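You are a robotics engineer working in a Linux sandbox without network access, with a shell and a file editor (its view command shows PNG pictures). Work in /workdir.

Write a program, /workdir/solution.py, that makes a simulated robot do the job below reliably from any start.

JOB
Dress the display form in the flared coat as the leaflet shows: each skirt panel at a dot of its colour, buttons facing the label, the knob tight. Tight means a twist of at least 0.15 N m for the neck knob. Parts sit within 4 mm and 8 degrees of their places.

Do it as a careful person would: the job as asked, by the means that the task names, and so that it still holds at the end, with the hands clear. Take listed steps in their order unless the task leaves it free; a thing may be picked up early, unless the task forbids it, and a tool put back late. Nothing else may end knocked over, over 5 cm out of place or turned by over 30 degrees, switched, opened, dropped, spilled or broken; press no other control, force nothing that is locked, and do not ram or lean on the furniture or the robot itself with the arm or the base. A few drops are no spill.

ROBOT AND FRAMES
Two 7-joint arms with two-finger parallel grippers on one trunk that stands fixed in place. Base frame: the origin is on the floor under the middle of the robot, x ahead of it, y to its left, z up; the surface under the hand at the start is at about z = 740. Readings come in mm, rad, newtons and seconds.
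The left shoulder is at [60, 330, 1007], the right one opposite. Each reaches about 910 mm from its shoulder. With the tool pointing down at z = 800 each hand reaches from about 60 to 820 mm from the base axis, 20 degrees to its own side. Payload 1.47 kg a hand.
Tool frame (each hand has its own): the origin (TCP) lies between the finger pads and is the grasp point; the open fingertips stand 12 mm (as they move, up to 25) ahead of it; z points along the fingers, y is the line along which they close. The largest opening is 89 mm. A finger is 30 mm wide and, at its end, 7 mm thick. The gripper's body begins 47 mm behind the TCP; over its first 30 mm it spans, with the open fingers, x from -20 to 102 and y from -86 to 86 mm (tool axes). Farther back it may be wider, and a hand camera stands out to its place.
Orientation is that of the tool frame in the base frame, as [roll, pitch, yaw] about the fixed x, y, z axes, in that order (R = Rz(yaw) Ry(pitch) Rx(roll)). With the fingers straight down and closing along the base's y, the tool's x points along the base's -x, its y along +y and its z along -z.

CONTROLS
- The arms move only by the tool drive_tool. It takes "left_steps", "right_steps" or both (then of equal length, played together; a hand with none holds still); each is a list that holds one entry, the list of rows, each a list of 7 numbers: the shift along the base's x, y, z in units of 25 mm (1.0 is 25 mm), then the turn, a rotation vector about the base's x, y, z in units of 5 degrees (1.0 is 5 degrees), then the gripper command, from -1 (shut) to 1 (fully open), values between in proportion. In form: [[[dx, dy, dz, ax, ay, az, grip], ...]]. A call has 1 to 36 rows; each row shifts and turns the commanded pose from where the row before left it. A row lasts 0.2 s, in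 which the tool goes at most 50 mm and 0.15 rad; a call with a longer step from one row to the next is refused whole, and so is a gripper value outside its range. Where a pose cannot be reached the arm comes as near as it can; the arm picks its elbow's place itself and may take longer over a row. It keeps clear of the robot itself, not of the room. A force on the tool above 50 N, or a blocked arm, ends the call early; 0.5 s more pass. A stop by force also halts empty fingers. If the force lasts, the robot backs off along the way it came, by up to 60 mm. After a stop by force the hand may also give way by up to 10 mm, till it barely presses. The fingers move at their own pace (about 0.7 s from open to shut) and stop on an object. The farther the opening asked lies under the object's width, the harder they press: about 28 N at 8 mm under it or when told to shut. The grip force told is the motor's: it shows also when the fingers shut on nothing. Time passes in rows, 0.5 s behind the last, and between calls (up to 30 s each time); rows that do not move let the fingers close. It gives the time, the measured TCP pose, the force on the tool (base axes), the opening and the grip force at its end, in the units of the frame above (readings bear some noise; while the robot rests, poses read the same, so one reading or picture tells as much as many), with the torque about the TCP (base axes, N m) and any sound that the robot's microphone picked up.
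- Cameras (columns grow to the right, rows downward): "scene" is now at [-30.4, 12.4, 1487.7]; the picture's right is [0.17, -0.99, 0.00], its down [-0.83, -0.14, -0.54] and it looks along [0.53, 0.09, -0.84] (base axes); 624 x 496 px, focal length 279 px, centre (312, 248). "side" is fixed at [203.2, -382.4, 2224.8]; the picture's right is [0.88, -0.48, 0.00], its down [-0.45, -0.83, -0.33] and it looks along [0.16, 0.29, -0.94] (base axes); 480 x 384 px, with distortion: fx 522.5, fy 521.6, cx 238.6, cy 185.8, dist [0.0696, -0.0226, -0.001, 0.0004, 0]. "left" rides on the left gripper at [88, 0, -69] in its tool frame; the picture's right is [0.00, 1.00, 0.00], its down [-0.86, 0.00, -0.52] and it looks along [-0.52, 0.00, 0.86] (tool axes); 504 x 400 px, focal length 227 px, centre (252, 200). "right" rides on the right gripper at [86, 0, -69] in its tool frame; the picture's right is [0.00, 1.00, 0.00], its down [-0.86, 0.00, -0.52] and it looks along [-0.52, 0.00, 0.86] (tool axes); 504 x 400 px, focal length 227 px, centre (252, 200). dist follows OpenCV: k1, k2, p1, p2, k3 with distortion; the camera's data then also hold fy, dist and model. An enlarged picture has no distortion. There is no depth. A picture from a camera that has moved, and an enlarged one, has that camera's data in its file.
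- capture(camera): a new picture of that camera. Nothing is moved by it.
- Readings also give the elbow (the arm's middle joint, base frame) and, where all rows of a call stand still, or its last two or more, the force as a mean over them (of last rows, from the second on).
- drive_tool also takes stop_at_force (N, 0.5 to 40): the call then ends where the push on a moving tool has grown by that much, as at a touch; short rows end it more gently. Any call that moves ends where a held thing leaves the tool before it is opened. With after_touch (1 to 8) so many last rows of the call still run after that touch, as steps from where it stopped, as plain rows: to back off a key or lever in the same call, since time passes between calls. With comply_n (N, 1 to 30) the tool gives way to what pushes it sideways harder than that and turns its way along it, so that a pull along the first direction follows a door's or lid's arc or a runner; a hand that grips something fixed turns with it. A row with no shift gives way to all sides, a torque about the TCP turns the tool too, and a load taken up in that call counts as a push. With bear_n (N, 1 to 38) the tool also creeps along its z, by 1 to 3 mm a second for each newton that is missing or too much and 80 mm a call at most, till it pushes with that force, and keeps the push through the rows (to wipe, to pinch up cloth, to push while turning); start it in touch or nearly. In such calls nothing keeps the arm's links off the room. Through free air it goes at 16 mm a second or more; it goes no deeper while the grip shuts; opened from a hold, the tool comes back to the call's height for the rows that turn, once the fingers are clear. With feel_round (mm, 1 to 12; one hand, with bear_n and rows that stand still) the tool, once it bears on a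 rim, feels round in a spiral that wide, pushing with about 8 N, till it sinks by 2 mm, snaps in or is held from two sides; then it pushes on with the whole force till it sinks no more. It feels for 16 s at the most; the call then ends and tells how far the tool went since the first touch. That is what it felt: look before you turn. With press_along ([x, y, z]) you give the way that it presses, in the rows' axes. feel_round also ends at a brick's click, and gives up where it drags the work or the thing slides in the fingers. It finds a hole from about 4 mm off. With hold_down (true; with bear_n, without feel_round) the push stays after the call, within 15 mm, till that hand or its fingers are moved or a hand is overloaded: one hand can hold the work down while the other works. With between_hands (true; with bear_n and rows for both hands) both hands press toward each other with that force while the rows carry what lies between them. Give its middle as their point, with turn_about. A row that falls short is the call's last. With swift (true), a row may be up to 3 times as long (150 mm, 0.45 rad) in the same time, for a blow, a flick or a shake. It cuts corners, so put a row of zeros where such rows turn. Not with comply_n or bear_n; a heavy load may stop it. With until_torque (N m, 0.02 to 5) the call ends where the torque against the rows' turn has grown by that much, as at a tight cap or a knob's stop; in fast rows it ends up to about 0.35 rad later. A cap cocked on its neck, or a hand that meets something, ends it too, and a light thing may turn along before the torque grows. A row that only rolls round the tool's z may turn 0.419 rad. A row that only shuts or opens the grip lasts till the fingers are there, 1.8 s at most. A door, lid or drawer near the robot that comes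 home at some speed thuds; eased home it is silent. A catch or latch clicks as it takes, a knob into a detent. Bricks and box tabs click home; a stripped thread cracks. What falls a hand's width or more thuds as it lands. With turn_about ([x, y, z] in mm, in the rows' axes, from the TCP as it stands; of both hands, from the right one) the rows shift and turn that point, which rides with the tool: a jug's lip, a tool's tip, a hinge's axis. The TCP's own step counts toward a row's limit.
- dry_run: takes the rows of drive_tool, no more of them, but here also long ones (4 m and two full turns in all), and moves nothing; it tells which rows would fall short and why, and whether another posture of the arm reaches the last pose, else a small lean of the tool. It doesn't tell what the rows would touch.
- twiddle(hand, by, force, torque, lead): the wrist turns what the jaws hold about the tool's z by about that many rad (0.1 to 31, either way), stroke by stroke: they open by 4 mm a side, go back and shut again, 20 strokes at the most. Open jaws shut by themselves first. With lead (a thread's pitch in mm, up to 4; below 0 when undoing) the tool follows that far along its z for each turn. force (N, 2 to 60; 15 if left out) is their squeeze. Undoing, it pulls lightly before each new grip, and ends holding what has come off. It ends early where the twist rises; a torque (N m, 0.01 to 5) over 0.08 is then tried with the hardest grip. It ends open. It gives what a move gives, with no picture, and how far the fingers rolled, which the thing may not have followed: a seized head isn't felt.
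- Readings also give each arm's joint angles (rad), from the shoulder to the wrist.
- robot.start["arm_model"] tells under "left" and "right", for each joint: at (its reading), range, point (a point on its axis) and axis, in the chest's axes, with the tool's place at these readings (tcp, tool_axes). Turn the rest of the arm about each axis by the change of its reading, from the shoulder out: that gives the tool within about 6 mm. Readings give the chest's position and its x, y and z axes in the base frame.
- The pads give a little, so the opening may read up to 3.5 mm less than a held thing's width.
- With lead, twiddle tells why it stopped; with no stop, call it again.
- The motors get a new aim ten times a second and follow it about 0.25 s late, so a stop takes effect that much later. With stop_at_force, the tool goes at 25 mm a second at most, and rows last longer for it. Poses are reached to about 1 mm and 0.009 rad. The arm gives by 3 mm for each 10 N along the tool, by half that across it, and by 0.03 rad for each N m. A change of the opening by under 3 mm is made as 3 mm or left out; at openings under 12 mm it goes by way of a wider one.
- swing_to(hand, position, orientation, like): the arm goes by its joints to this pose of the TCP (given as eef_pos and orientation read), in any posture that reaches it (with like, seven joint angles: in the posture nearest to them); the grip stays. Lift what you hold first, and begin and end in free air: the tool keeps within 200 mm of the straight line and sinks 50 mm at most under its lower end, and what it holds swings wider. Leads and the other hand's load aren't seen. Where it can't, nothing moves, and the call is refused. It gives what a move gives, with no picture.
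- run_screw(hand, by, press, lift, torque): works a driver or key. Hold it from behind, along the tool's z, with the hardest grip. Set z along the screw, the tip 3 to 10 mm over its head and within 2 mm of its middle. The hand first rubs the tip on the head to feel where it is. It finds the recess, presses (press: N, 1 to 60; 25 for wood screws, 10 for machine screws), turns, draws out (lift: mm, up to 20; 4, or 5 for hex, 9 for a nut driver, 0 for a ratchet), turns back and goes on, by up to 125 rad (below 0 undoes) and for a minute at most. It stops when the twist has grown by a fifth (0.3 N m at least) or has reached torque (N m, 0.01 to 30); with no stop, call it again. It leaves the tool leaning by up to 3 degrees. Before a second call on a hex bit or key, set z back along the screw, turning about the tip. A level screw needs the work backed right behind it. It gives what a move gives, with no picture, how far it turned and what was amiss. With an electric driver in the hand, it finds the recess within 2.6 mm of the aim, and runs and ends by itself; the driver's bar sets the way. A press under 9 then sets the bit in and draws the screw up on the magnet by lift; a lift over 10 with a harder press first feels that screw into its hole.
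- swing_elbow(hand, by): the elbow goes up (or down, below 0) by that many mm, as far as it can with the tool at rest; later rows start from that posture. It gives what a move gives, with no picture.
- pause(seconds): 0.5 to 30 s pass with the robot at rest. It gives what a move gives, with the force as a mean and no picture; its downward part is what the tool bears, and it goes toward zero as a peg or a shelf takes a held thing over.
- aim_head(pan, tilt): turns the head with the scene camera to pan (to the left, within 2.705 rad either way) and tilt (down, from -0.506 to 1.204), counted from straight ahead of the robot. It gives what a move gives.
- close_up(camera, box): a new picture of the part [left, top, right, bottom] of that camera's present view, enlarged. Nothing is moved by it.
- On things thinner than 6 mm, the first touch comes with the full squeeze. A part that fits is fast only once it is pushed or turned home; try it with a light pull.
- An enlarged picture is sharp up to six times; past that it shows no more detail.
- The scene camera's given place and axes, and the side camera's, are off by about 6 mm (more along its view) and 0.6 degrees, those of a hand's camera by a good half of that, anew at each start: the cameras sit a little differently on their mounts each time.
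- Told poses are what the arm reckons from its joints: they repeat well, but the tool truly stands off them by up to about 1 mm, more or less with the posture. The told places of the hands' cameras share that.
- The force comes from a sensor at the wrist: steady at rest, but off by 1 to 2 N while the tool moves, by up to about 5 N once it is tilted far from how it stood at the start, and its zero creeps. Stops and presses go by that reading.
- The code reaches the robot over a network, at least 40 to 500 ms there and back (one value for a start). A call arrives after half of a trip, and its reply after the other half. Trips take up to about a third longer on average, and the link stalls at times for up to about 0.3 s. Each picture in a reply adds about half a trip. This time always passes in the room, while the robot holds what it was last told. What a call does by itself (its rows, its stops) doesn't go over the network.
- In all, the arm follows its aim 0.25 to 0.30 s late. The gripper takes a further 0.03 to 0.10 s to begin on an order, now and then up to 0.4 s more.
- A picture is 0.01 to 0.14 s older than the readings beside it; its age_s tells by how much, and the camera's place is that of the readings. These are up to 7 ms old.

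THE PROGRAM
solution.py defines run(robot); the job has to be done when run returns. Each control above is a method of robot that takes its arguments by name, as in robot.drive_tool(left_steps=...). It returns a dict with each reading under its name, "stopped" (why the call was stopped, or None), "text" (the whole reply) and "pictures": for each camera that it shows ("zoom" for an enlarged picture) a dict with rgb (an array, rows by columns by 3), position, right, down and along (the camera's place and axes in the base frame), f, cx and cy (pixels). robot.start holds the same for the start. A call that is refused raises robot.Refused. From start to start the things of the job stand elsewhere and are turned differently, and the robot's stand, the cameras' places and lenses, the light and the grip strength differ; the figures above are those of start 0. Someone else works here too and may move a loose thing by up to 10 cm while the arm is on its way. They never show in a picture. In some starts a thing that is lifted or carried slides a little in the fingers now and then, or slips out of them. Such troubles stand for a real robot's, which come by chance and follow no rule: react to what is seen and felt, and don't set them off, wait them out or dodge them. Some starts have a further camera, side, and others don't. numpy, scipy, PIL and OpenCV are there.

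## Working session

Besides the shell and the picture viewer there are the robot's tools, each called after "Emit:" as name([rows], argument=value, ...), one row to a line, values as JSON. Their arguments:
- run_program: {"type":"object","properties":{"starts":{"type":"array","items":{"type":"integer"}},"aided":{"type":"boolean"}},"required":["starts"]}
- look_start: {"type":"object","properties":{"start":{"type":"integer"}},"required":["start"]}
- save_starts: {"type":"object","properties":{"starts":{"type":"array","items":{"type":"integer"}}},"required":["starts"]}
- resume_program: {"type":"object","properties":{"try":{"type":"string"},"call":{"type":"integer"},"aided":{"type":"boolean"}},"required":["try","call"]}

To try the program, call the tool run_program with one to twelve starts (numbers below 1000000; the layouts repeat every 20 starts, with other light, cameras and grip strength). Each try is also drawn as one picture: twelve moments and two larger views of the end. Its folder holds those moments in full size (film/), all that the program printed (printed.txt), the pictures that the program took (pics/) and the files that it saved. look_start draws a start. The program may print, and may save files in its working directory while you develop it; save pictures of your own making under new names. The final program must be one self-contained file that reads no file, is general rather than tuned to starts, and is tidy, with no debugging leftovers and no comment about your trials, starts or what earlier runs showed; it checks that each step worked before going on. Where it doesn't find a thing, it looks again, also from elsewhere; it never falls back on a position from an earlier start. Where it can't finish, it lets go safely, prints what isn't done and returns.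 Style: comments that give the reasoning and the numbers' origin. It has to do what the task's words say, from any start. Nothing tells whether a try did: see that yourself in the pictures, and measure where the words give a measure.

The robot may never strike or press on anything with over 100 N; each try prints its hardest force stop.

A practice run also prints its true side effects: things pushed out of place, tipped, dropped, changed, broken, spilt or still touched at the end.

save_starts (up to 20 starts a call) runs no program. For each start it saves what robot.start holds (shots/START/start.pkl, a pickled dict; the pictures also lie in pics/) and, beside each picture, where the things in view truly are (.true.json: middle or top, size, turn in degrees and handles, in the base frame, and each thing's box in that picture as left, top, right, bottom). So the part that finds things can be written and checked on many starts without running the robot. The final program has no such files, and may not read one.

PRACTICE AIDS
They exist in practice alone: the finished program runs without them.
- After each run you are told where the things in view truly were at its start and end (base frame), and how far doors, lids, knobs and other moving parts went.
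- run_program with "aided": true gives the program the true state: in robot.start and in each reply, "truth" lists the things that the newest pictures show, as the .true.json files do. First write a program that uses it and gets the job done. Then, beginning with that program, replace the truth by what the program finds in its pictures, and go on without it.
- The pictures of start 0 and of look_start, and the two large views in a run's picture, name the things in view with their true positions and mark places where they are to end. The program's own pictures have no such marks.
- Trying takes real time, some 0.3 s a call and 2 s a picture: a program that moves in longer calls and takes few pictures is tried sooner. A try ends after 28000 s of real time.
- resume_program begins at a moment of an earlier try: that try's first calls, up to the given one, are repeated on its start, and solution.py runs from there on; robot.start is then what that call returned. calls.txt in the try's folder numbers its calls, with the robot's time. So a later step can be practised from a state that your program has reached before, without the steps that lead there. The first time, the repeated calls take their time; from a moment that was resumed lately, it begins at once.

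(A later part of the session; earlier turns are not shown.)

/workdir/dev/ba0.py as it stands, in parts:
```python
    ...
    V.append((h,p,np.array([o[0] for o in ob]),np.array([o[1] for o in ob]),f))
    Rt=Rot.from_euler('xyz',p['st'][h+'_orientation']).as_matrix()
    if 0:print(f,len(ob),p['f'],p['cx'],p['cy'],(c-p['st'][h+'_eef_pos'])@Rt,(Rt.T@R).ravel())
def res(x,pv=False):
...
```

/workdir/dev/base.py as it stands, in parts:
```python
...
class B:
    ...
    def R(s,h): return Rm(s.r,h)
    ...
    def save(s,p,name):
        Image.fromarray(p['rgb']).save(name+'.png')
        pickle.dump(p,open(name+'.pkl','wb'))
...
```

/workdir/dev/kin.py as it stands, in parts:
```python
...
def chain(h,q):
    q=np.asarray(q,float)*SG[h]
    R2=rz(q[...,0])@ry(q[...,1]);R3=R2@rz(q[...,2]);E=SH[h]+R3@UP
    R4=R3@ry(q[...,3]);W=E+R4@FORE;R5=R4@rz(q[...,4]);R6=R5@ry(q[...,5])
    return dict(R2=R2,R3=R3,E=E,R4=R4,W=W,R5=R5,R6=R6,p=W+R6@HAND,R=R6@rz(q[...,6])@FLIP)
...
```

```bash
cd /workdir; mkdir -p src; cat > src/a_geometry.py <<'E'
import numpy as np
import cv2
from scipy.spatial.transform import Rotation

# Lengths are in mm, angles in rad, and poses are 4 x 4 matrices in the base frame.
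X, Y, Z = np.eye(3)
DEG = np.pi / 180
HANDS = ("left", "right")


class Failed(Exception):
    """A step did not work and cannot be made good where it stands."""


def unit(v):
    v = np.asarray(v, float)
    return v / (np.linalg.norm(v, axis=-1, keepdims=True) + 1e-12)


def pose(p=(0, 0, 0), R=None):
    T = np.eye(4)
    T[:3, 3] = p
    if R is not None:
        T[:3, :3] = R
    return T


def spin(rotvec):
    return Rotation.from_rotvec(rotvec).as_matrix()


def shift(x=0.0, y=0.0, z=0.0):
    return pose((x, y, z))


def turn(axis, angle):
    return pose(R=spin(np.asarray(axis) * angle))


def axes(z, x):
    """The rotation with this z axis whose x axis lies as near to x as it can."""
    z = unit(z)
    x = unit(np.asarray(x, float) - z * np.dot(x, z))
    return np.column_stack([x, np.cross(z, x), z])


def inv(T):
    return pose(-T[:3, :3].T @ T[:3, 3], T[:3, :3].T)


def apply(T, points):
    return np.asarray(points, float) @ T[:3, :3].T + T[:3, 3]


def rotvec(R):
    return Rotation.from_matrix(R[:3, :3]).as_rotvec()


def twist(T):
    return np.r_[T[:3, 3], rotvec(T)]


def gap(A, B):
    """Distance and angle between two poses."""
    d = twist(inv(A) @ B)
    return np.linalg.norm(d[:3]), np.linalg.norm(d[3:])


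def between(A, B, t):
    return pose(A[:3, 3] + t * (B[:3, 3] - A[:3, 3]),
                spin(t * rotvec(B[:3, :3] @ A[:3, :3].T)) @ A[:3, :3])


def heading(azimuth, elevation=0.0):
    return np.array([np.cos(azimuth) * np.cos(elevation), np.sin(azimuth) * np.cos(elevation),
                     np.sin(elevation)])


def yaw_of(T):
    return np.arctan2(T[1, 0], T[0, 0])


def wrap(angle):
    return (angle + np.pi) % (2 * np.pi) - np.pi
E
cat > src/b_vision.py <<'E'
# ---------------------------------------------------------------------------------------------
# Measuring: the edges of a known shape are laid over the edges in the pictures
# ---------------------------------------------------------------------------------------------

def ring(rx, z, ry=None, n=32, at=(0, 0), phase=0.0):
    a = phase + 2 * np.pi * np.arange(n) / n
    return np.column_stack([at[0] + rx * np.cos(a), at[1] + (ry or rx) * np.sin(a), np.full(n, z)])


def rectangle(x0, x1, y0, y1, z):
    return np.array([[x0, y0, z], [x1, y0, z], [x1, y1, z], [x0, y1, z]], float)


class Shape:
    """Convex solids, which hide what lies behind them, and the edges that a camera can see."""

    def __init__(self):
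        self.solids = []
        self.edges = np.zeros((0, 13))     # two ends, the normals of both sides, sharp or not

    def _add_edges(self, a, b, n1, n2, sharp):
        self.edges = np.vstack([self.edges, np.column_stack([a, b, n1, n2, sharp])])

    def loft(self, *rings, seen=True, hide=(), T=None):
        """A convex solid skinned over rings of points; the rings named in hide show no edge."""
        P = np.array(rings if T is None else [apply(T, r) for r in rings], float)
        Q, middle = np.roll(P, -1, 1), P.mean((0, 1))
        side = unit(np.cross(Q[1:] - P[:-1], P[1:] - Q[:-1]))
        side *= np.sign(np.sum(side * (P[:-1] + Q[1:] - 2 * middle), -1, keepdims=True))
        caps = [unit(np.cross(P[k], Q[k]).sum(0)) for k in (0, -1)]
        caps = [c * np.sign(c @ (P[k, 0] - middle)) for c, k in zip(caps, (0, -1))]
        normals = np.vstack([side.reshape(-1, 3), caps])
        points = P.reshape(-1, 3)
        self.solids.append((normals, (points @ normals.T).max(0), middle,
                            np.linalg.norm(points - middle, axis=1).max()))
        if seen:
            n = P.shape[1]
            bands = [np.tile(caps[0], (n, 1)), *side, np.tile(caps[1], (n, 1))]
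            parts = [(P[k], Q[k], bands[k], bands[k + 1]) for k in range(len(P)) if k not in hide]
            parts += [(P[k], P[k + 1], side[k], np.roll(side[k], 1, 0)) for k in range(len(P) - 1)]
            for a, b, n1, n2 in parts:
                self._add_edges(a, b, n1, n2, np.sum(n1 * n2, 1) < np.cos(28 * DEG))
        return self

    def box(self, x0, x1, y0, y1, z0, z1, **how):
        return self.loft(rectangle(x0, x1, y0, y1, z0), rectangle(x0, x1, y0, y1, z1), **how)

    def line(self, points, normal, closed=True):
        """A painted border or the rim of a hole, on a face with this normal."""
        a, b = np.asarray(points, float), np.roll(points, -1, 0)
        if not closed:
            a, b = a[:-1], b[:-1]
        n = np.tile(unit(normal), (len(a), 1))
        self._add_edges(a, b, n, n, np.ones(len(a)))
        return self

    def hides(self, points, eye, grow=-0.08):
        """Which points are hidden from the eye. Solids shrink a little so as not to hide their own edges."""
        hidden = np.zeros(len(points), bool)
        ray = eye - points
        length2 = np.sum(ray * ray, 1)
        for normals, offsets, middle, radius in self.solids:
            t = np.clip(np.sum((middle - points) * ray, 1) / length2, 0, 1)
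            off = np.linalg.norm(points + t[:, None] * ray - middle, axis=1)
            near = np.flatnonzero(~hidden & (off < radius + 2 * abs(grow)))
            if len(near):
                room, rate = offsets + grow - points[near] @ normals.T, ray[near] @ normals.T
                t = room / np.where(np.abs(rate) < 1e-9, 1e-9, rate)
                enter = np.where(rate < -1e-9, t, 0).max(1, initial=0)
                leave = np.where(rate >= -1e-9, t, 1).min(1, initial=1)
                hidden[near] = enter < leave
        return hidden


class Link:
    """One pose in a chain of poses. With a sigma (mm and rad, in its own axes) a fit may move it."""

    def __init__(self, T, sigma=None):
        self.prior, self.T = T.copy(), T.copy()
        self.sigma = None if sigma is None else np.repeat(sigma, 6 // len(sigma)).astype(float)
        self.spread = self.sigma


def chained(links):
    T = np.eye(4)
    for link in links:
        T = T @ link.T
    return T


class Body:
    def __init__(self, shape, *links):
        self.shape = shape
        self.links = [k if isinstance(k, Link) else Link(k) for k in links]

    @property
    def T(self):
        return chained(self.links)


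class View:
    """A picture, the chain of poses that leads to its camera, and the bodies that may block its sight."""

    def __init__(self, picture, links, blockers=()):
        self.rgb = picture["rgb"]
        self.f = picture["f"]
        self.centre = np.array([picture["cx"], picture["cy"]]) - 0.5    # pixel centres at whole numbers
        self.size = np.array(self.rgb.shape[1::-1])
        self.links, self.blockers = list(links), list(blockers)
        # The square root evens out the grain between dark and light, and lifts edges in shadow.
        smooth = cv2.GaussianBlur(16 * np.sqrt(self.rgb.astype(np.float32) + 8), (0, 0), 0.9)
        self.gx = cv2.Scharr(smooth, -1, 1, 0) / 32
        self.gy = cv2.Scharr(smooth, -1, 0, 1) / 32
        self.grain = max(0.25, float(np.median(np.linalg.norm(self.gx, axis=2))))

    @property
    def T(self):
        return chained(self.links)

    def project(self, points):
        c = apply(inv(self.T), points)
        return self.f * c[..., :2] / np.maximum(c[..., 2:], 1) + self.centre

    def rays(self, pixels):
        d = (np.asarray(pixels, float) - self.centre) / self.f
        return np.concatenate([d, np.ones_like(d[..., :1])], -1) @ self.T[:3, :3].T

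    def on_level(self, pixels, z):
        d, eye = self.rays(pixels), self.T[:3, 3]
        return eye + d * (z - eye[2]) / d[..., 2:]

    def inside(self, pixels, border=3):
        return np.all((pixels > border) & (pixels < self.size - 1 - border), -1)

    def blocked(self, points, but=None):
        hidden = np.zeros(len(points), bool)
        for other in self.blockers:
            if other is not but and other.shape.solids:
                back = inv(other.T)
                hidden |= other.shape.hides(apply(back, points), apply(back, self.T[:3, 3]))
        return hidden

    def outline(self, body, step=6.0):
        """Points every few pixels along the body's visible edges: the edge's number, how far along
        it, the point in the body's axes, its pixel, and the edge's normal in the picture."""
        T, e = body.T, body.shape.edges
        eye = apply(inv(T), self.T[:3, 3])
        sight = unit(eye - (e[:, :3] + e[:, 3:6]) / 2)
        f1, f2 = np.sum(sight * e[:, 6:9], 1), np.sum(sight * e[:, 9:12], 1)
        ids = np.flatnonzero(((f1 > 0) != (f2 > 0)) | ((e[:, 12] > 0) & (np.minimum(f1, f2) > 0.1)))
        span = self.project(apply(T, e[ids, 3:6])) - self.project(apply(T, e[ids, :3]))
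        count = np.minimum(np.linalg.norm(span, axis=1) / step + ids * 0.618 % 1, 300).astype(int)
        along = np.concatenate([np.zeros(0)] + [(np.arange(n) + 0.5) / n for n in count if n])
        ids, span = np.repeat(ids, count), np.repeat(span, count, 0)
        points = e[ids, :3] + along[:, None] * (e[ids, 3:6] - e[ids, :3])
        world = apply(T, points)
        pixels = self.project(world)
        keep = self.inside(pixels) & (apply(inv(self.T), world)[:, 2] > 20)
        keep[keep] = ~body.shape.hides(points[keep], eye)
        keep[keep] = ~self.blocked(world[keep], body)
        return ids[keep], along[keep], points[keep], pixels[keep], unit(span[keep]) @ [[0, 1], [-1, 0]]

    def contrast(self, pixels, normals):
        """How strongly the colour changes across each edge point, as a mean along the edge."""
        shape, total = pixels.shape[:-1], 0
        normals = np.broadcast_to(normals, pixels.shape).reshape(shape[0], -1, 2).astype(np.float32)
        pixels = pixels.reshape(shape[0], -1, 2)
        for t in (-1.5, 0, 1.5):
            at = (pixels + t * normals[..., ::-1] * [1, -1]).astype(np.float32)
            total = total + (cv2.remap(self.gx, at, None, cv2.INTER_CUBIC) * normals[..., :1]
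                             + cv2.remap(self.gy, at, None, cv2.INTER_CUBIC) * normals[..., 1:])
        return np.linalg.norm(total / 3, axis=-1).reshape(shape)

    def clarity(self, contrast):
        """0 where there is only grain, near 1 at a plain edge."""
        return np.clip(1 - 1.5 * self.grain / (contrast + 1e-6), 0, 1) ** 2

    def edges_near(self, pixels, normals, reach):
        """The nearest clear edge on each normal: its pixel and its weight."""
        offsets = np.arange(-reach - 1, reach + 1.01, 0.5)
        c = self.contrast(pixels[:, None] + offsets[:, None] * normals[:, None], normals[:, None])
        peak = (c[:, 1:-1] >= c[:, :-2]) & (c[:, 1:-1] > c[:, 2:])
        merit = peak * self.clarity(c[:, 1:-1]) * c[:, 1:-1] ** 0.4 * np.exp(-(offsets[1:-1] / reach) ** 2)
        k, i = merit.argmax(1) + 1, np.arange(len(c))
        before, top, after = c[i, k - 1], c[i, k], c[i, k + 1]
        at = offsets[k] + 0.25 * np.clip((after - before) / (2 * top - before - after + 1e-9), -1, 1)
        return pixels + at[:, None] * normals, self.clarity(top) * peak[i, k - 1]


def fit(pairs, reaches=(6, 4, 3, 2, 2), step=6.0):
    """Moves the free links till the bodies' edges lie on those of the pictures (Gauss-Newton with
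    Tukey weights). pairs holds (view, body); each round searches so many pixels to either side.
    Gives for each pair the share of its edge points that found an edge, and their number."""
    free = list({id(k): k for view, body in pairs for k in view.links + body.links
                 if k.sigma is not None}.values())
    column = {id(k): 6 * i for i, k in enumerate(free)}
    firmness = np.concatenate([k.sigma for k in free]) ** -2.0
    for reach in reaches:
        matches = []
        for view, body in pairs:
            _, _, points, pixels, normals = view.outline(body, step)
            matches.append((points, normals, *view.edges_near(pixels, normals, reach)) if len(points) else None)
        for cut in (1.6 * reach, 1.2 * reach, 0.9 * reach, 0.8 * reach):
            H = np.diag(firmness)
            g = -firmness * np.concatenate([twist(inv(k.prior) @ k.T) for k in free])
            report = []
            for (view, body), match in zip(pairs, matches):
                if match is None:
                    report.append((0.0, 0))
                    continue
                points, normals, found, weight = match
                world, camera = apply(body.T, points), view.T
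                c = apply(inv(camera), world)
                miss = np.sum((found - view.project(world)) * normals, 1)
                slope = np.column_stack([normals, -np.sum(normals * c[:, :2], 1) / c[:, 2]])
                slope = (slope * view.f / c[:, 2:]) @ camera[:3, :3].T
                J = np.zeros((len(points), len(g)))
                for sign, links in ((1, body.links), (-1, view.links)):
                    F = np.eye(4)
                    for k in links:
                        F = F @ k.T
                        if k.sigma is not None:
                            s = sign * slope @ F[:3, :3]
                            J[:, column[id(k)]:column[id(k)] + 6] += np.hstack(
                                [s, np.cross(apply(inv(F), world), s)])
                # An edge point is good to about 0.7 px, and the shapes to about 0.2 mm.
                variance = 0.7 ** 2 + (0.2 * view.f / c[:, 2]) ** 2
                w = weight * np.clip(1 - (miss / cut) ** 2, 0, 1) ** 2 / variance
                H += J.T @ (J * w[:, None])
                g += J.T @ (w * miss)
                report.append((float(np.mean((np.abs(miss) < 1.3) & (weight > 0.3))), len(points)))
            for k, d in zip(free, np.linalg.solve(H, g).reshape(-1, 6)):
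                k.T = k.T @ pose(d[:3], spin(d[3:]))
    for k, spread in zip(free, np.sqrt(np.diag(np.linalg.inv(H))).reshape(-1, 6)):
        k.spread = spread
    return report


def slide(view, body, link, reach, step=5.0):
    """Finds the shift in the picture, up to reach px, at which the body's edges agree best with it,
    and moves link by that much. This brings a rough guess into the range of fit."""
    _, _, points, pixels, normals = view.outline(body, step)
    if len(points) < 10:
        return
    pick = np.linspace(0, len(points) - 1, min(len(points), 260)).astype(int)
    pixels, normals, best = pixels[pick], normals[pick], np.zeros(2)
    for half, pitch in ((reach, max(1.5, reach / 20)), (2.0, 0.5)):
        line = np.arange(-half, half + 0.01, pitch)
        grid = best + np.stack(np.meshgrid(line, line), -1).reshape(-1, 2)
        c = view.contrast(pixels[:, None] + grid, normals[:, None])
        best = grid[np.argmax((view.clarity(c) * np.minimum(c, 12) ** 0.5).mean(0))]
    depth = apply(inv(view.T), apply(body.T, points))[:, 2]
    move = view.T[:3, :3] @ np.r_[best / view.f / np.mean(1 / depth), 0]
    links, sign = (body.links, 1) if link in body.links else (view.links, -1)
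    frame = chained(links[:links.index(link) + 1])
    link.T = link.T @ pose(sign * frame[:3, :3].T @ move)
E
cat > dev/tools.py <<'E'
import pickle,glob,sys,numpy as np,cv2
from PIL import Image
np.set_printoptions(precision=3,suppress=True,linewidth=170)
def load_src(G,names):
    for f in sorted(glob.glob('/workdir/src/*.py')):
        if f.split('/')[-1][0] in names: exec(compile(open(f).read(),f,'exec'),G)
load_src(globals(),'ab')
A=np.arcsin(0.5176)
def mount(x=87): return pose((x,0,-69),np.column_stack([[0,1,0],[-np.cos(A),0,-np.sin(A)],[-np.sin(A),0,np.cos(A)]]))
def tool_of(st,h): return pose(st[h+'_eef_pos'],Rotation.from_euler('xyz',st[h+'_orientation']).as_matrix())
def draw(view,bodies,scale=1,step=3,crop=None):
    im=cv2.resize(view.rgb,None,fx=scale,fy=scale,interpolation=cv2.INTER_CUBIC)
    for b,col in zip(bodies,[(0,255,255),(255,0,255),(0,255,0),(255,255,0)]*9):
        for u in view.outline(b,step)[3]:
            x,y=np.round((u+.5)*scale-.5).astype(int);im[y,x]=col
            if scale>1.5: im[y:y+2,x:x+2]=col
    return im
def montage(ims,cols,out='/tmp/a.png',labels=None):
    w=max(i.shape[1] for i in ims);h=max(i.shape[0] for i in ims)
    W=np.zeros((h*((len(ims)+cols-1)//cols),w*cols,3),np.uint8)
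    for k,i in enumerate(ims):
        y,x=(k//cols)*h,(k%cols)*w;W[y:y+i.shape[0],x:x+i.shape[1]]=i
        if labels: cv2.putText(W,str(labels[k]),(x+3,y+12),0,.42,(0,255,255),1)
    Image.fromarray(W).save(out)
def shapefit(maker,P,free,pairs,reaches=(8,6,4,3,2,2,2),step=4,sig=2.0,extra=()):
    """joint fit of shape numbers and links; pairs (view, body) whose body.shape is remade by maker(P)"""
    allp=list(pairs)+list(extra)
    links=list({id(k):k for v,b in allp for k in v.links+b.links if k.sigma is not None}.values())
    col={id(k):6*i for i,k in enumerate(links)};n0=6*len(links);P0=dict(P)
    firm=np.concatenate([k.sigma for k in links]+[np.full(len(free),sig)])**-2.
    for reach in reaches:
        S=maker(P)
        for v,b in pairs:b.shape=S
        M=[]
        for v,b in allp:
            ids,al,pts,px,nr=v.outline(b,step);M.append((ids,al,nr,*v.edges_near(px,nr,reach)) if len(ids) else None)
        for cut in(1.5*reach,reach,.8*reach):
            S=maker(P);dE=[]
            for v,b in pairs:b.shape=S
            for k in free:
                Q=dict(P);Q[k]+=.01;dE.append((maker(Q).edges[:,:6]-S.edges[:,:6])/.01)
            H=np.diag(firm);g=-firm*np.concatenate([twist(inv(k.prior)@k.T) for k in links]+[[P[k]-P0[k] for k in free]]);rep=[]
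            for j,((v,b),m) in enumerate(zip(allp,M)):
                if m is None:continue
                ids,al,nr,found,wt=m;e=b.shape.edges;pts=e[ids,:3]+al[:,None]*(e[ids,3:6]-e[ids,:3])
                W=apply(b.T,pts);c=apply(inv(v.T),W);miss=np.sum((found-v.project(W))*nr,1)
                sl=(np.column_stack([nr,-np.sum(nr*c[:,:2],1)/c[:,2]])*v.f/c[:,2:])@v.T[:3,:3].T
                J=np.zeros((len(pts),len(g)))
                for sign,ls in((1,b.links),(-1,v.links)):
                    F=np.eye(4)
                    for k in ls:
                        F=F@k.T
                        if k.sigma is not None:
                            s=sign*sl@F[:3,:3];J[:,col[id(k)]:col[id(k)]+6]+=np.hstack([s,np.cross(apply(inv(F),W),s)])
                if j<len(pairs):
                    for i,d in enumerate(dE):J[:,n0+i]=np.sum((sl@b.T[:3,:3])*(d[ids,:3]*(1-al[:,None])+d[ids,3:]*al[:,None]),1)
                w=wt*np.clip(1-(miss/cut)**2,0,1)**2/.7**2;H+=J.T@(J*w[:,None]);g+=J.T@(w*miss);rep.append(np.mean((abs(miss)<1.3)&(wt>.3)))
            d=np.linalg.solve(H,g)
            for k,x in zip(links,d[:n0].reshape(-1,6)):k.T=k.T@pose(x[:3],spin(x[3:]))
            for k,x in zip(free,d[n0:]):P[k]+=x
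    S=maker(P)
    for v,b in pairs:b.shape=S
    sd=np.sqrt(np.diag(np.linalg.inv(H)))[n0:]
    print(' '.join(f'{k}={P[k]:.2f}({s:.2f})' for k,s in zip(free,sd)));print('share',np.round(rep,2))
    return P
E
cat > dev/fitform.py <<'E'
exec(open('/workdir/dev/tools.py').read())
def form(p):
    s=Shape();c=np.cos(np.pi/10)
    s.loft(ring(p['rb'],-p['hb'],n=48),ring(p['rb'],-p['cb'],n=48),ring(p['rb']-p['cb'],0,n=48))
    s.loft(ring(p['r0']/c,0,n=10,phase=np.pi/10),ring(p['r1']/c,p['h'],n=10,phase=np.pi/10))
    for k in range(10):
        a=36*DEG*k;at=p['rp']*heading(a)[:2]
        s.loft(ring(p['pr'],p['h'],at=at,n=12),ring(p['pr'],p['h']+p['p1'],at=at,n=12),ring(p['pt'],p['h']+p['p2'],at=at,n=12),hide=(0,1))
        s.line(ring(p['dr'],p['dz'],at=p['rd']*heading(a+p['da']*DEG)[:2],n=16),Z)
    a,b=p['px'],p['py']
    s.loft(rectangle(-a,a,-b,b,p['h']),rectangle(-a,a,-b,b,p['h2']),rectangle(-p['qx'],p['qx'],-p['qy'],p['qy'],p['h3']))
    s.loft(ring(p['sr'],p['h3'],n=16),ring(p['sr'],p['h4']-1,n=16),ring(p['sr']-1,p['h4'],n=16),hide=(0,1))
    return s
P=dict(rb=102,hb=15,cb=1.5,r0=82,r1=26,h=127,rp=18.5,pr=1.5,p1=7,p2=10,pt=.4,dr=4,dz=.3,rd=93,da=8.64,px=4,py=6.5,qx=3,qy=5,h2=250,h3=255,sr=2.9,h4=275)
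he={'left':Link(mount()@pose((-.15,4.7,-4.1),spin(np.array([-2.9,-3.5,5.6])/1000)),(3,.01)),'right':Link(mount()@pose((3,1.5,-8.4),spin(np.array([8,-8.9,4])/1000)),(3,.01))}
FL=Link(pose((510.2,110,764.3),spin(Z*np.pi)),(3,3,.01,1e-4,1e-4,.01));body=Body(form(P),FL)
V={}
for h,N in(('left',[0,1,2,3,4,5,6,7,8,10]),('right',[0,1,2,3])):
    for i in N:
        for k in('base','top','tip'):
            try:p=pickle.load(open(f'/workdir/runs/004_start0/{h}{i}{k}.pkl','rb'))
            except:continue
            if k=='base':tl=Link(tool_of(p['st'],h),(.5,.0015))
            V[f'{h}{i}{k}']=View(p,[tl,he[h]])
if __name__=='__main__':
    N=['left1base','left10base','left6base','left10top','left1top','left10tip']
    montage([draw(V[n],[body],1.2) for n in N],3)
E
python3 dev/fitform.py
```

```text
(no output)
```

View /tmp/a.png

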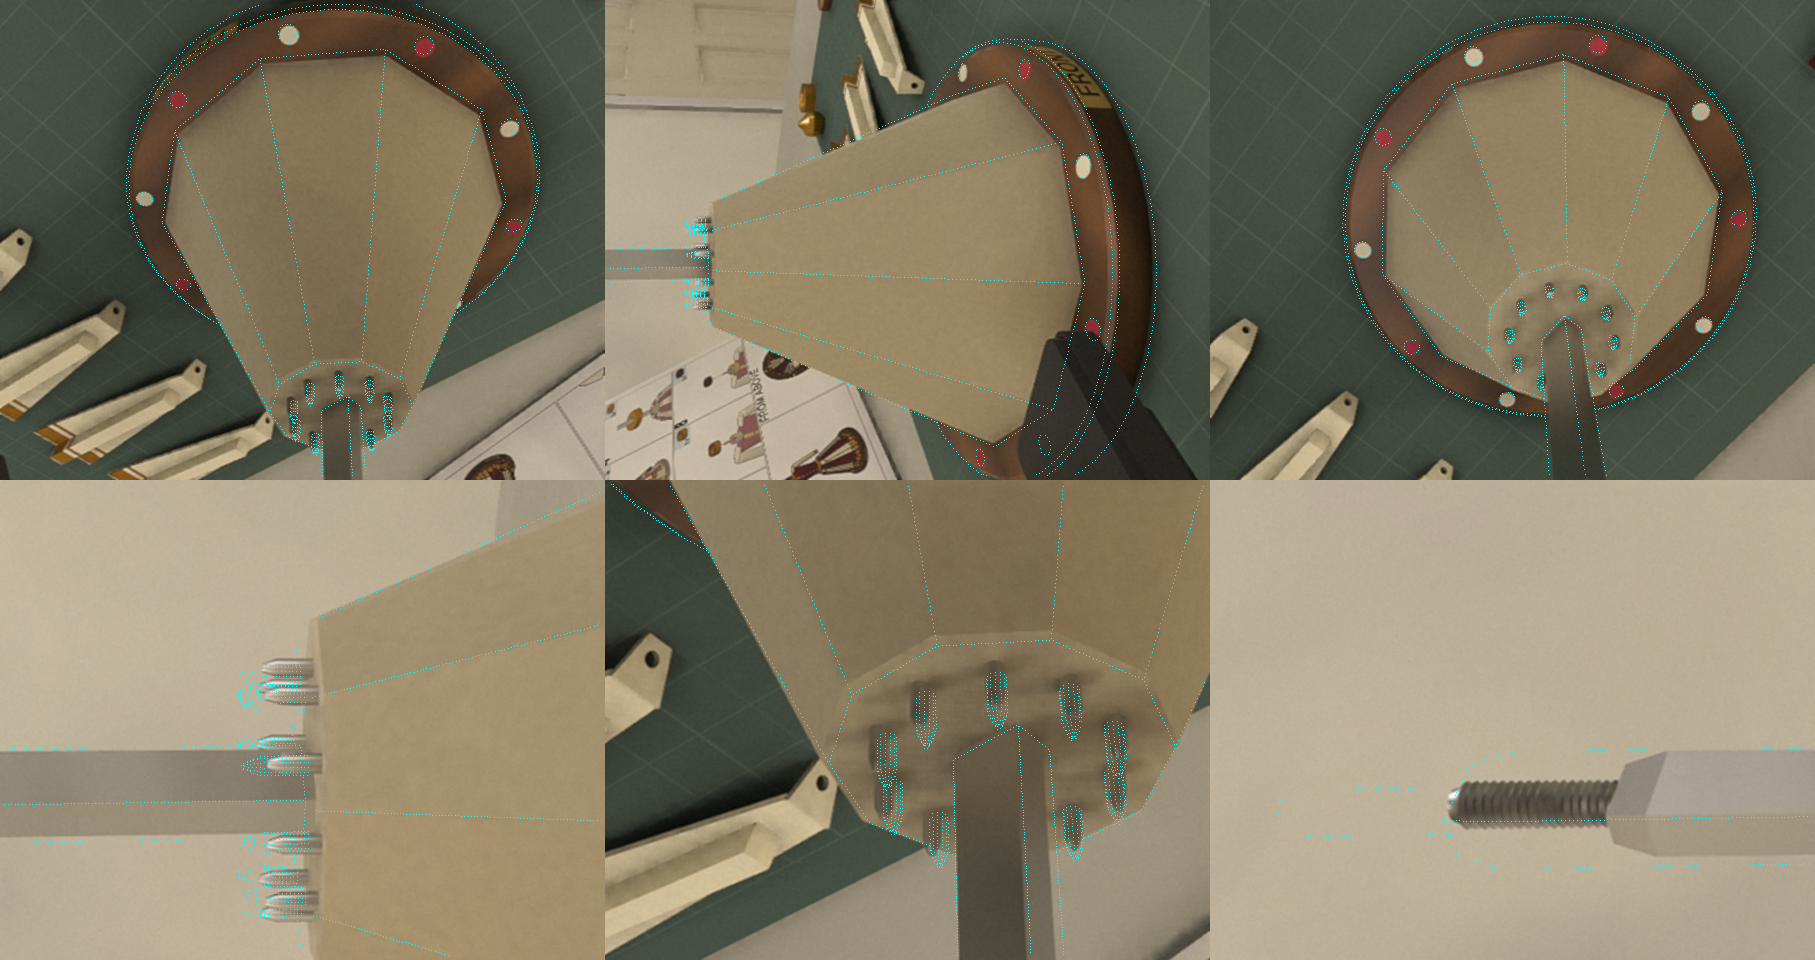

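```bash
cd /workdir; sed -i "s/at=at,n=12/at=at,n=16/g; s/^P=dict.*/P=dict(rb=100,hb=15,cb=1.,r0=80.5,r1=26.5,h=124,rp=18.5,pr=1.5,p1=6,p2=9,pt=.6,dr=4,dz=.3,rd=93,da=8.64,px=3.5,py=6,qx=2.7,qy=4.6,h2=231,h3=236,sr=2.9,h4=255.5)/" dev/fitform.py
python3 - <<'E'
s=open('/workdir/dev/fitform.py').read()
s=s.replace("    N=['left1base'","""    import time;t=time.time()
    pairs=[(v,body) for v in V.values()]
    shapefit(form,P,[k for k in P if k not in('dz',)],pairs,reaches=(8,6,4,4,3,2,2,2),step=5);print(time.time()-t,FL.T[:3,3],yaw_of(FL.T))
    for h in he:print(h,twist(inv(mount())@he[h].T))
    for n,v in V.items():
        if 'base' in n:print(n,twist(inv(v.links[0].prior)@v.links[0].T)*[1,1,1,1e3,1e3,1e3])
    N=['left1base'""")
open('/workdir/dev/fitform.py','w').write(s)
E
python3 dev/fitform.py
```

```text
rb=98.99(0.19) hb=12.25(0.05) cb=0.01(0.01) r0=79.85(0.15) r1=26.78(0.05) h=125.46(0.24) rp=19.29(0.04) pr=1.46(0.01) p1=5.68(0.05) p2=7.90(0.02) pt=0.66(0.01) dr=4.04(0.02) rd=92.01(0.18) da=8.69(0.02) px=3.48(0.01) py=5.94(0.01) qx=2.26(0.03) qy=4.77(0.03) h2=230.82(0.44) h3=235.68(0.45) sr=2.76(0.01) h4=253.12(0.48)
share [0.77 0.87 0.66 0.79 0.93 0.62 0.85 0.73 0.81 0.68 0.85 0.92 0.71 0.92 0.8  0.82 0.82 0.88 0.85 0.66 0.79 0.64 0.9  0.98 0.77 0.82 0.76 0.89 0.89 0.75 0.9  0.82 0.86]
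5.1158363819122314 [510.019 109.999 764.3  ] 3.1408888881790884
left [-0.879  4.668 -0.631 -0.002 -0.002  0.001]
right [ 0.673  0.248 -5.097  0.005 -0.003  0.002]
left0base [ 0.07  -0.01  -0.134  3.368 -1.413  0.594]
left1base [-0.056  0.26  -0.237 -0.943  0.296 -3.195]
left2base [-0.116 -0.262 -0.012 -0.709  0.168  0.208]
left3base [-0.148 -0.054  0.334  1.043  0.273 -1.375]
left4base [-0.079  0.244  0.089  0.564  0.89  -0.66 ]
left5base [ 0.087  0.409  0.005 -0.729 -0.845  2.114]
left6base [ 0.431 -0.186 -0.299 -1.694  0.523  1.795]
left7base [-0.065 -0.36  -0.329 -0.86   0.523 -0.143]
left8base [ 0.062  0.001  0.228 -1.583  0.472 -0.032]
left10base [-0.235 -0.062  0.437  1.558 -0.906  0.577]
right0base [ 0.226  0.26  -0.379  0.185  0.201  0.149]
right1base [ 0.166  0.179  0.038  0.397 -0.817  0.444]
right2base [-0.533 -0.075  0.44   0.44   0.968 -0.5  ]
right3base [ 0.122 -0.428 -0.002 -1.16  -0.475 -0.26 ]
```

View /tmp/a.png

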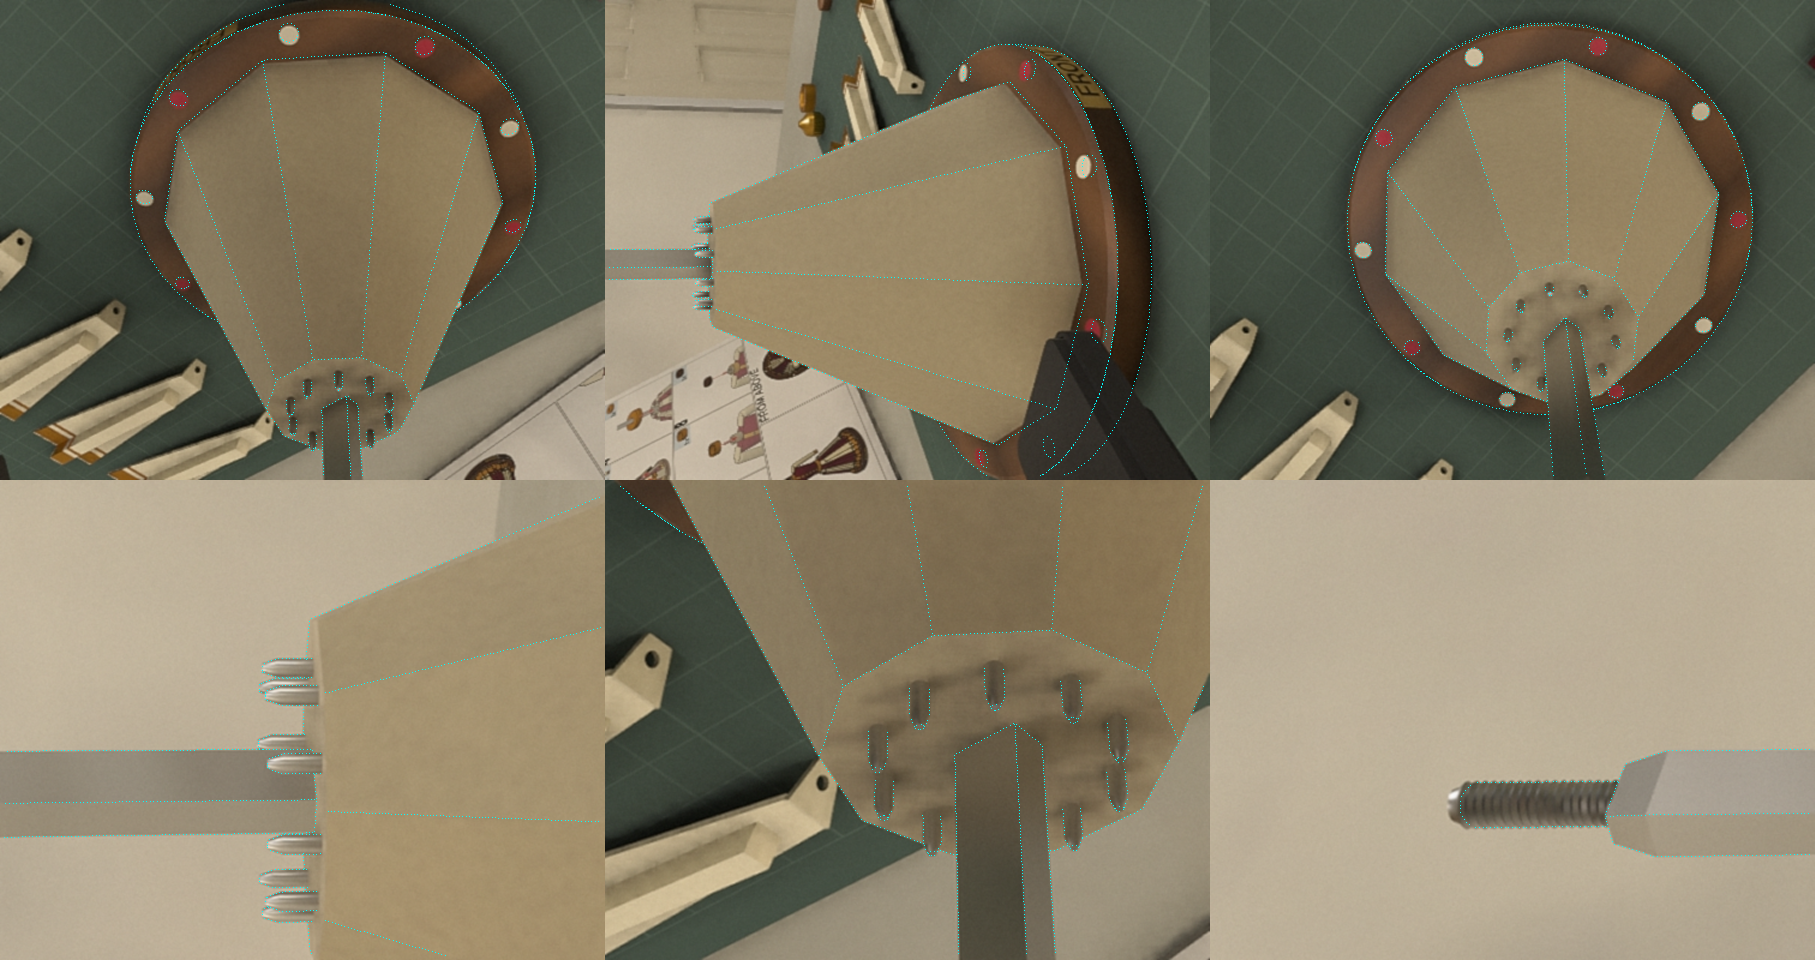

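```bash
cd /workdir; sed -i "s/^P=dict.*/P=dict(rb=100,hb=16,cb=2.,r0=80.5,r1=27,h=125,rp=19.5,pr=1.5,p1=5.7,p2=8,pt=.6,dr=4,dz=.3,rd=93,da=8.64,px=3.5,py=6,qx=2.3,qy=4.8,h2=231,h3=236,sr=2.8,h4=255.)/; s/(510.2,110,764.3),spin(Z\*np.pi)),(3,3,.01/(510.2,110,765),spin(Z*np.pi)),(3,3,3/" dev/fitform.py
sed -i "s/    shapefit(form,P,\[k/    fit([p for n,p in zip(V,pairs) if 'base' in n],(10,8,6,4,3));shapefit(form,P,[k/; s/reaches=(8,6,4,4,3,2,2,2),step=5/reaches=(5,4,4,3,2,2,2),step=5/" dev/fitform.py
python3 dev/fitform.py
```

```text
rb=99.91(0.31) hb=14.37(0.06) cb=2.01(0.01) r0=79.98(0.25) r1=27.00(0.08) h=124.81(0.39) rp=19.46(0.06) pr=1.47(0.01) p1=5.74(0.05) p2=7.98(0.03) pt=0.67(0.01) dr=4.06(0.02) rd=92.45(0.29) da=8.70(0.01) px=3.51(0.01) py=5.99(0.02) qx=2.28(0.03) qy=4.81(0.03) h2=231.17(0.73) h3=236.08(0.74) sr=2.79(0.01) h4=254.69(0.79)
share [0.79 0.88 0.7  0.78 0.91 0.71 0.85 0.77 0.83 0.75 0.85 0.93 0.79 0.92 0.82 0.77 0.83 0.79 0.83 0.73 0.8  0.71 0.9  0.98 0.79 0.83 0.82 0.89 0.87 0.86 0.91 0.8  0.88]
4.8201189041137695 [510.261 109.958 764.932] 3.1410087920371352
left [-0.959  4.695 -3.157 -0.002 -0.002  0.001]
right [ 0.482  0.359 -7.659  0.006 -0.002  0.002]
left0base [-0.117 -0.095 -0.007  3.412 -0.625  0.488]
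left1base [-0.194  0.204 -0.211 -0.873  1.223 -3.565]
left2base [-0.136 -0.168 -0.037 -0.413  1.096  0.71 ]
left3base [-0.126  0.053  0.271  1.152  0.205 -0.879]
left4base [-0.01   0.163  0.123  0.908  1.217 -0.224]
left5base [ 0.233  0.489  0.05  -0.881 -0.792  2.126]
left6base [ 0.368 -0.241 -0.142 -1.521 -0.064  0.89 ]
left7base [ 0.106 -0.395 -0.281 -0.566 -0.625 -0.148]
left8base [-0.036 -0.079  0.097 -1.8   -0.464  0.232]
left10base [-0.1    0.046  0.159  0.589 -1.163  0.241]
right0base [ 0.176  0.254 -0.23   0.048 -0.254 -0.001]
right1base [ 0.05   0.197 -0.03   0.381  0.062  0.552]
right2base [-0.446 -0.063  0.321  0.287  1.434 -0.338]
right3base [ 0.235 -0.458 -0.027 -0.866 -1.317 -0.395]
```

View /tmp/a.png

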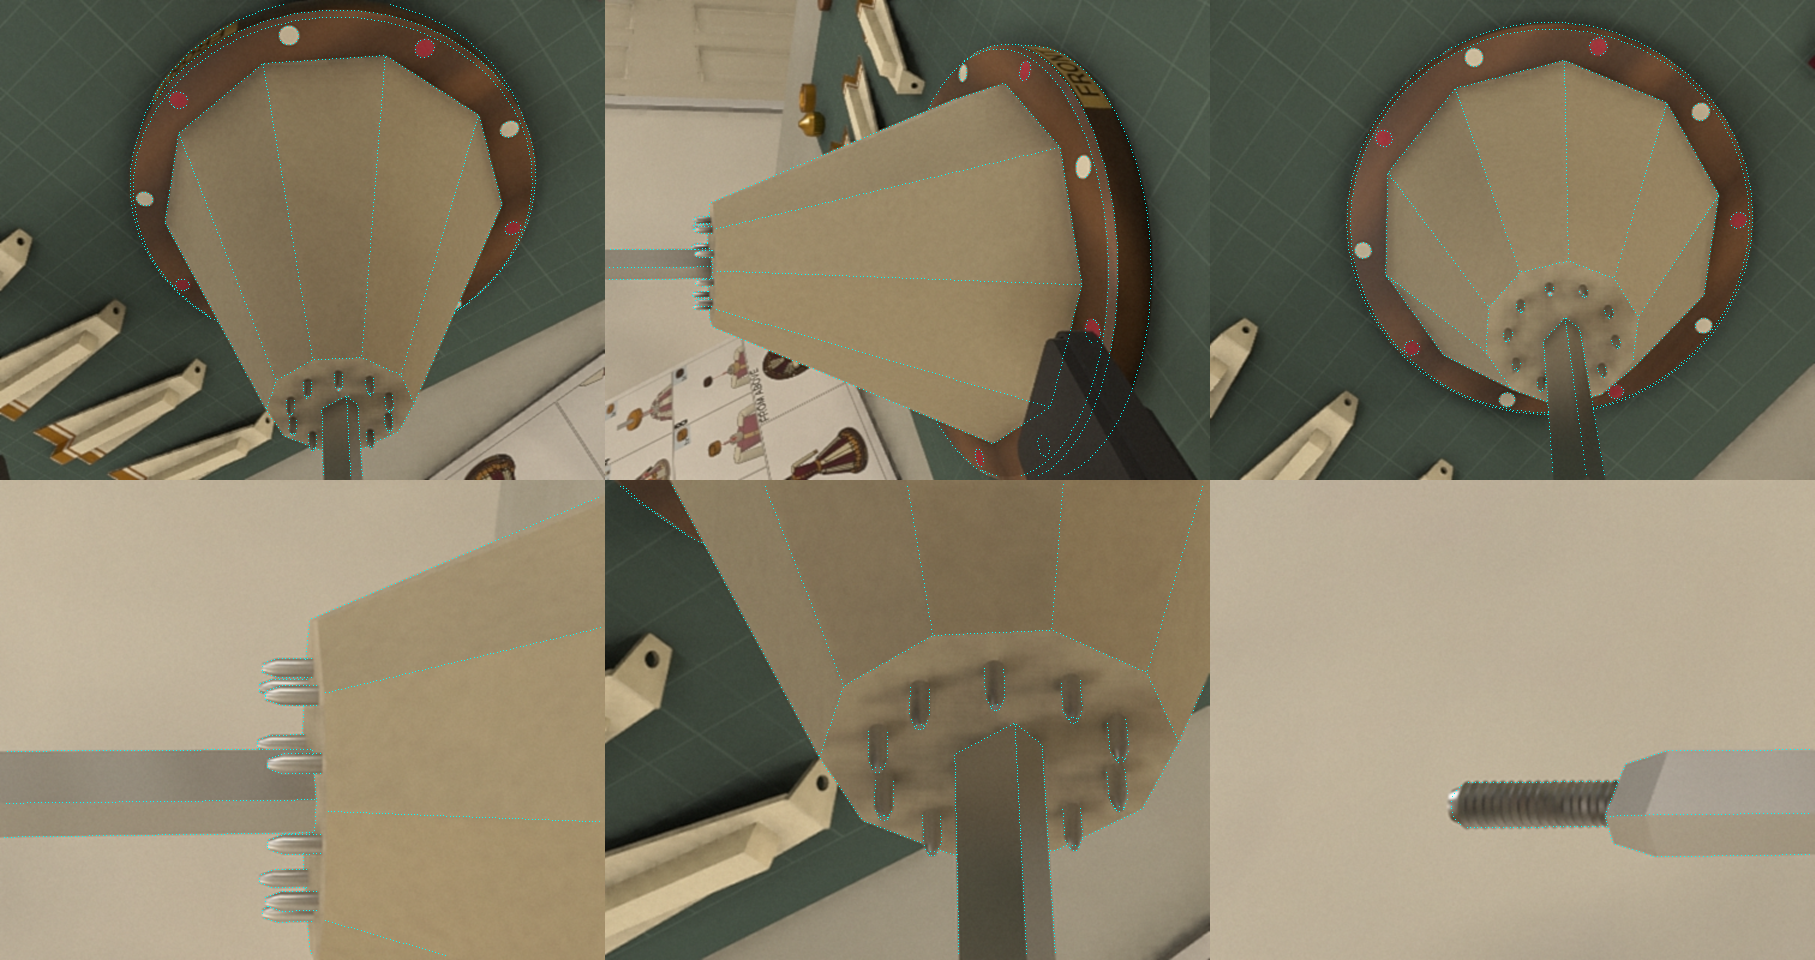

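```bash
cd /workdir; cat > dev/armov.py <<'E'
exec(open('/workdir/dev/tools.py').read())
sys.path.insert(0,'/workdir/dev');import kin
SP={'up':[(0,0,0,70),(0,60,0,65),(0,55,90,60),(0,0,170,58),(20,-10,230,55),(52,-15,293,58)],
'fore':[(0,45,0,55),(-40,40,40,55),(-77,5,110,52),(-77,0,170,50)],
'l5':[(0,0,-140,48),(0,-30,-95,42),(0,-58,-45,38),(0,-55,0,44)],
'l6':[(0,5,0,48),(0,35,0,44),(-40,10,5,45),(-76,0,10,46),(-76,0,60,44)]}
def sph(h,q,SP=SP):
    c=kin.chain(h,q);m=np.array([1,-1 if h=='left' else 1,1]);o=[]
    for k,R,p in(('up',c['R3'],kin.SH[h]),('fore',c['R4'],c['E']),('l5',c['R5'],c['W']),('l6',c['R6'],c['W'])):
        for s in SP[k]:o.append((k,p+R@(np.array(s[:3])*m),s[3]))
    return o
def camT(p):return pose(p['position'],np.column_stack([p['right'],p['down'],p['along']]))
if __name__=='__main__':
  ims=[]
  for p,st in [(lambda p:(p,p['st']))(pickle.load(open(f'runs/004_start0/{n}scene.pkl','rb'))) for n in('left1','right5','right1')]+[(lambda d:(d['pictures'][c],d))(pickle.load(open(f'shots/{s}/start.pkl','rb'))) for s,c in((0,'scene'),(0,'side'),(8,'side'))]:
    v=View(p,[Link(camT(p))]);im=v.rgb.copy()
    for h in HANDS:
        for k,c,r in sph(h,st[h+'_joint angles']):
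            d=apply(inv(v.T),c)
            if d[2]<r+20:continue
            a=np.linspace(0,6.3,40);n=unit(c-v.T[:3,3]);R=axes(n,Z+.1);pts=c+r*(np.outer(np.cos(a),R[:,0])+np.outer(np.sin(a),R[:,1]))
            cv2.polylines(im,[v.project(pts).round().astype(np.int32)],False,dict(up=(255,0,0),fore=(0,180,0),l5=(0,0,255),l6=(255,0,255))[k],1)
    ims.append(im)
  montage(ims,3)
E
python3 dev/armov.py
```

```text
(no output)
```

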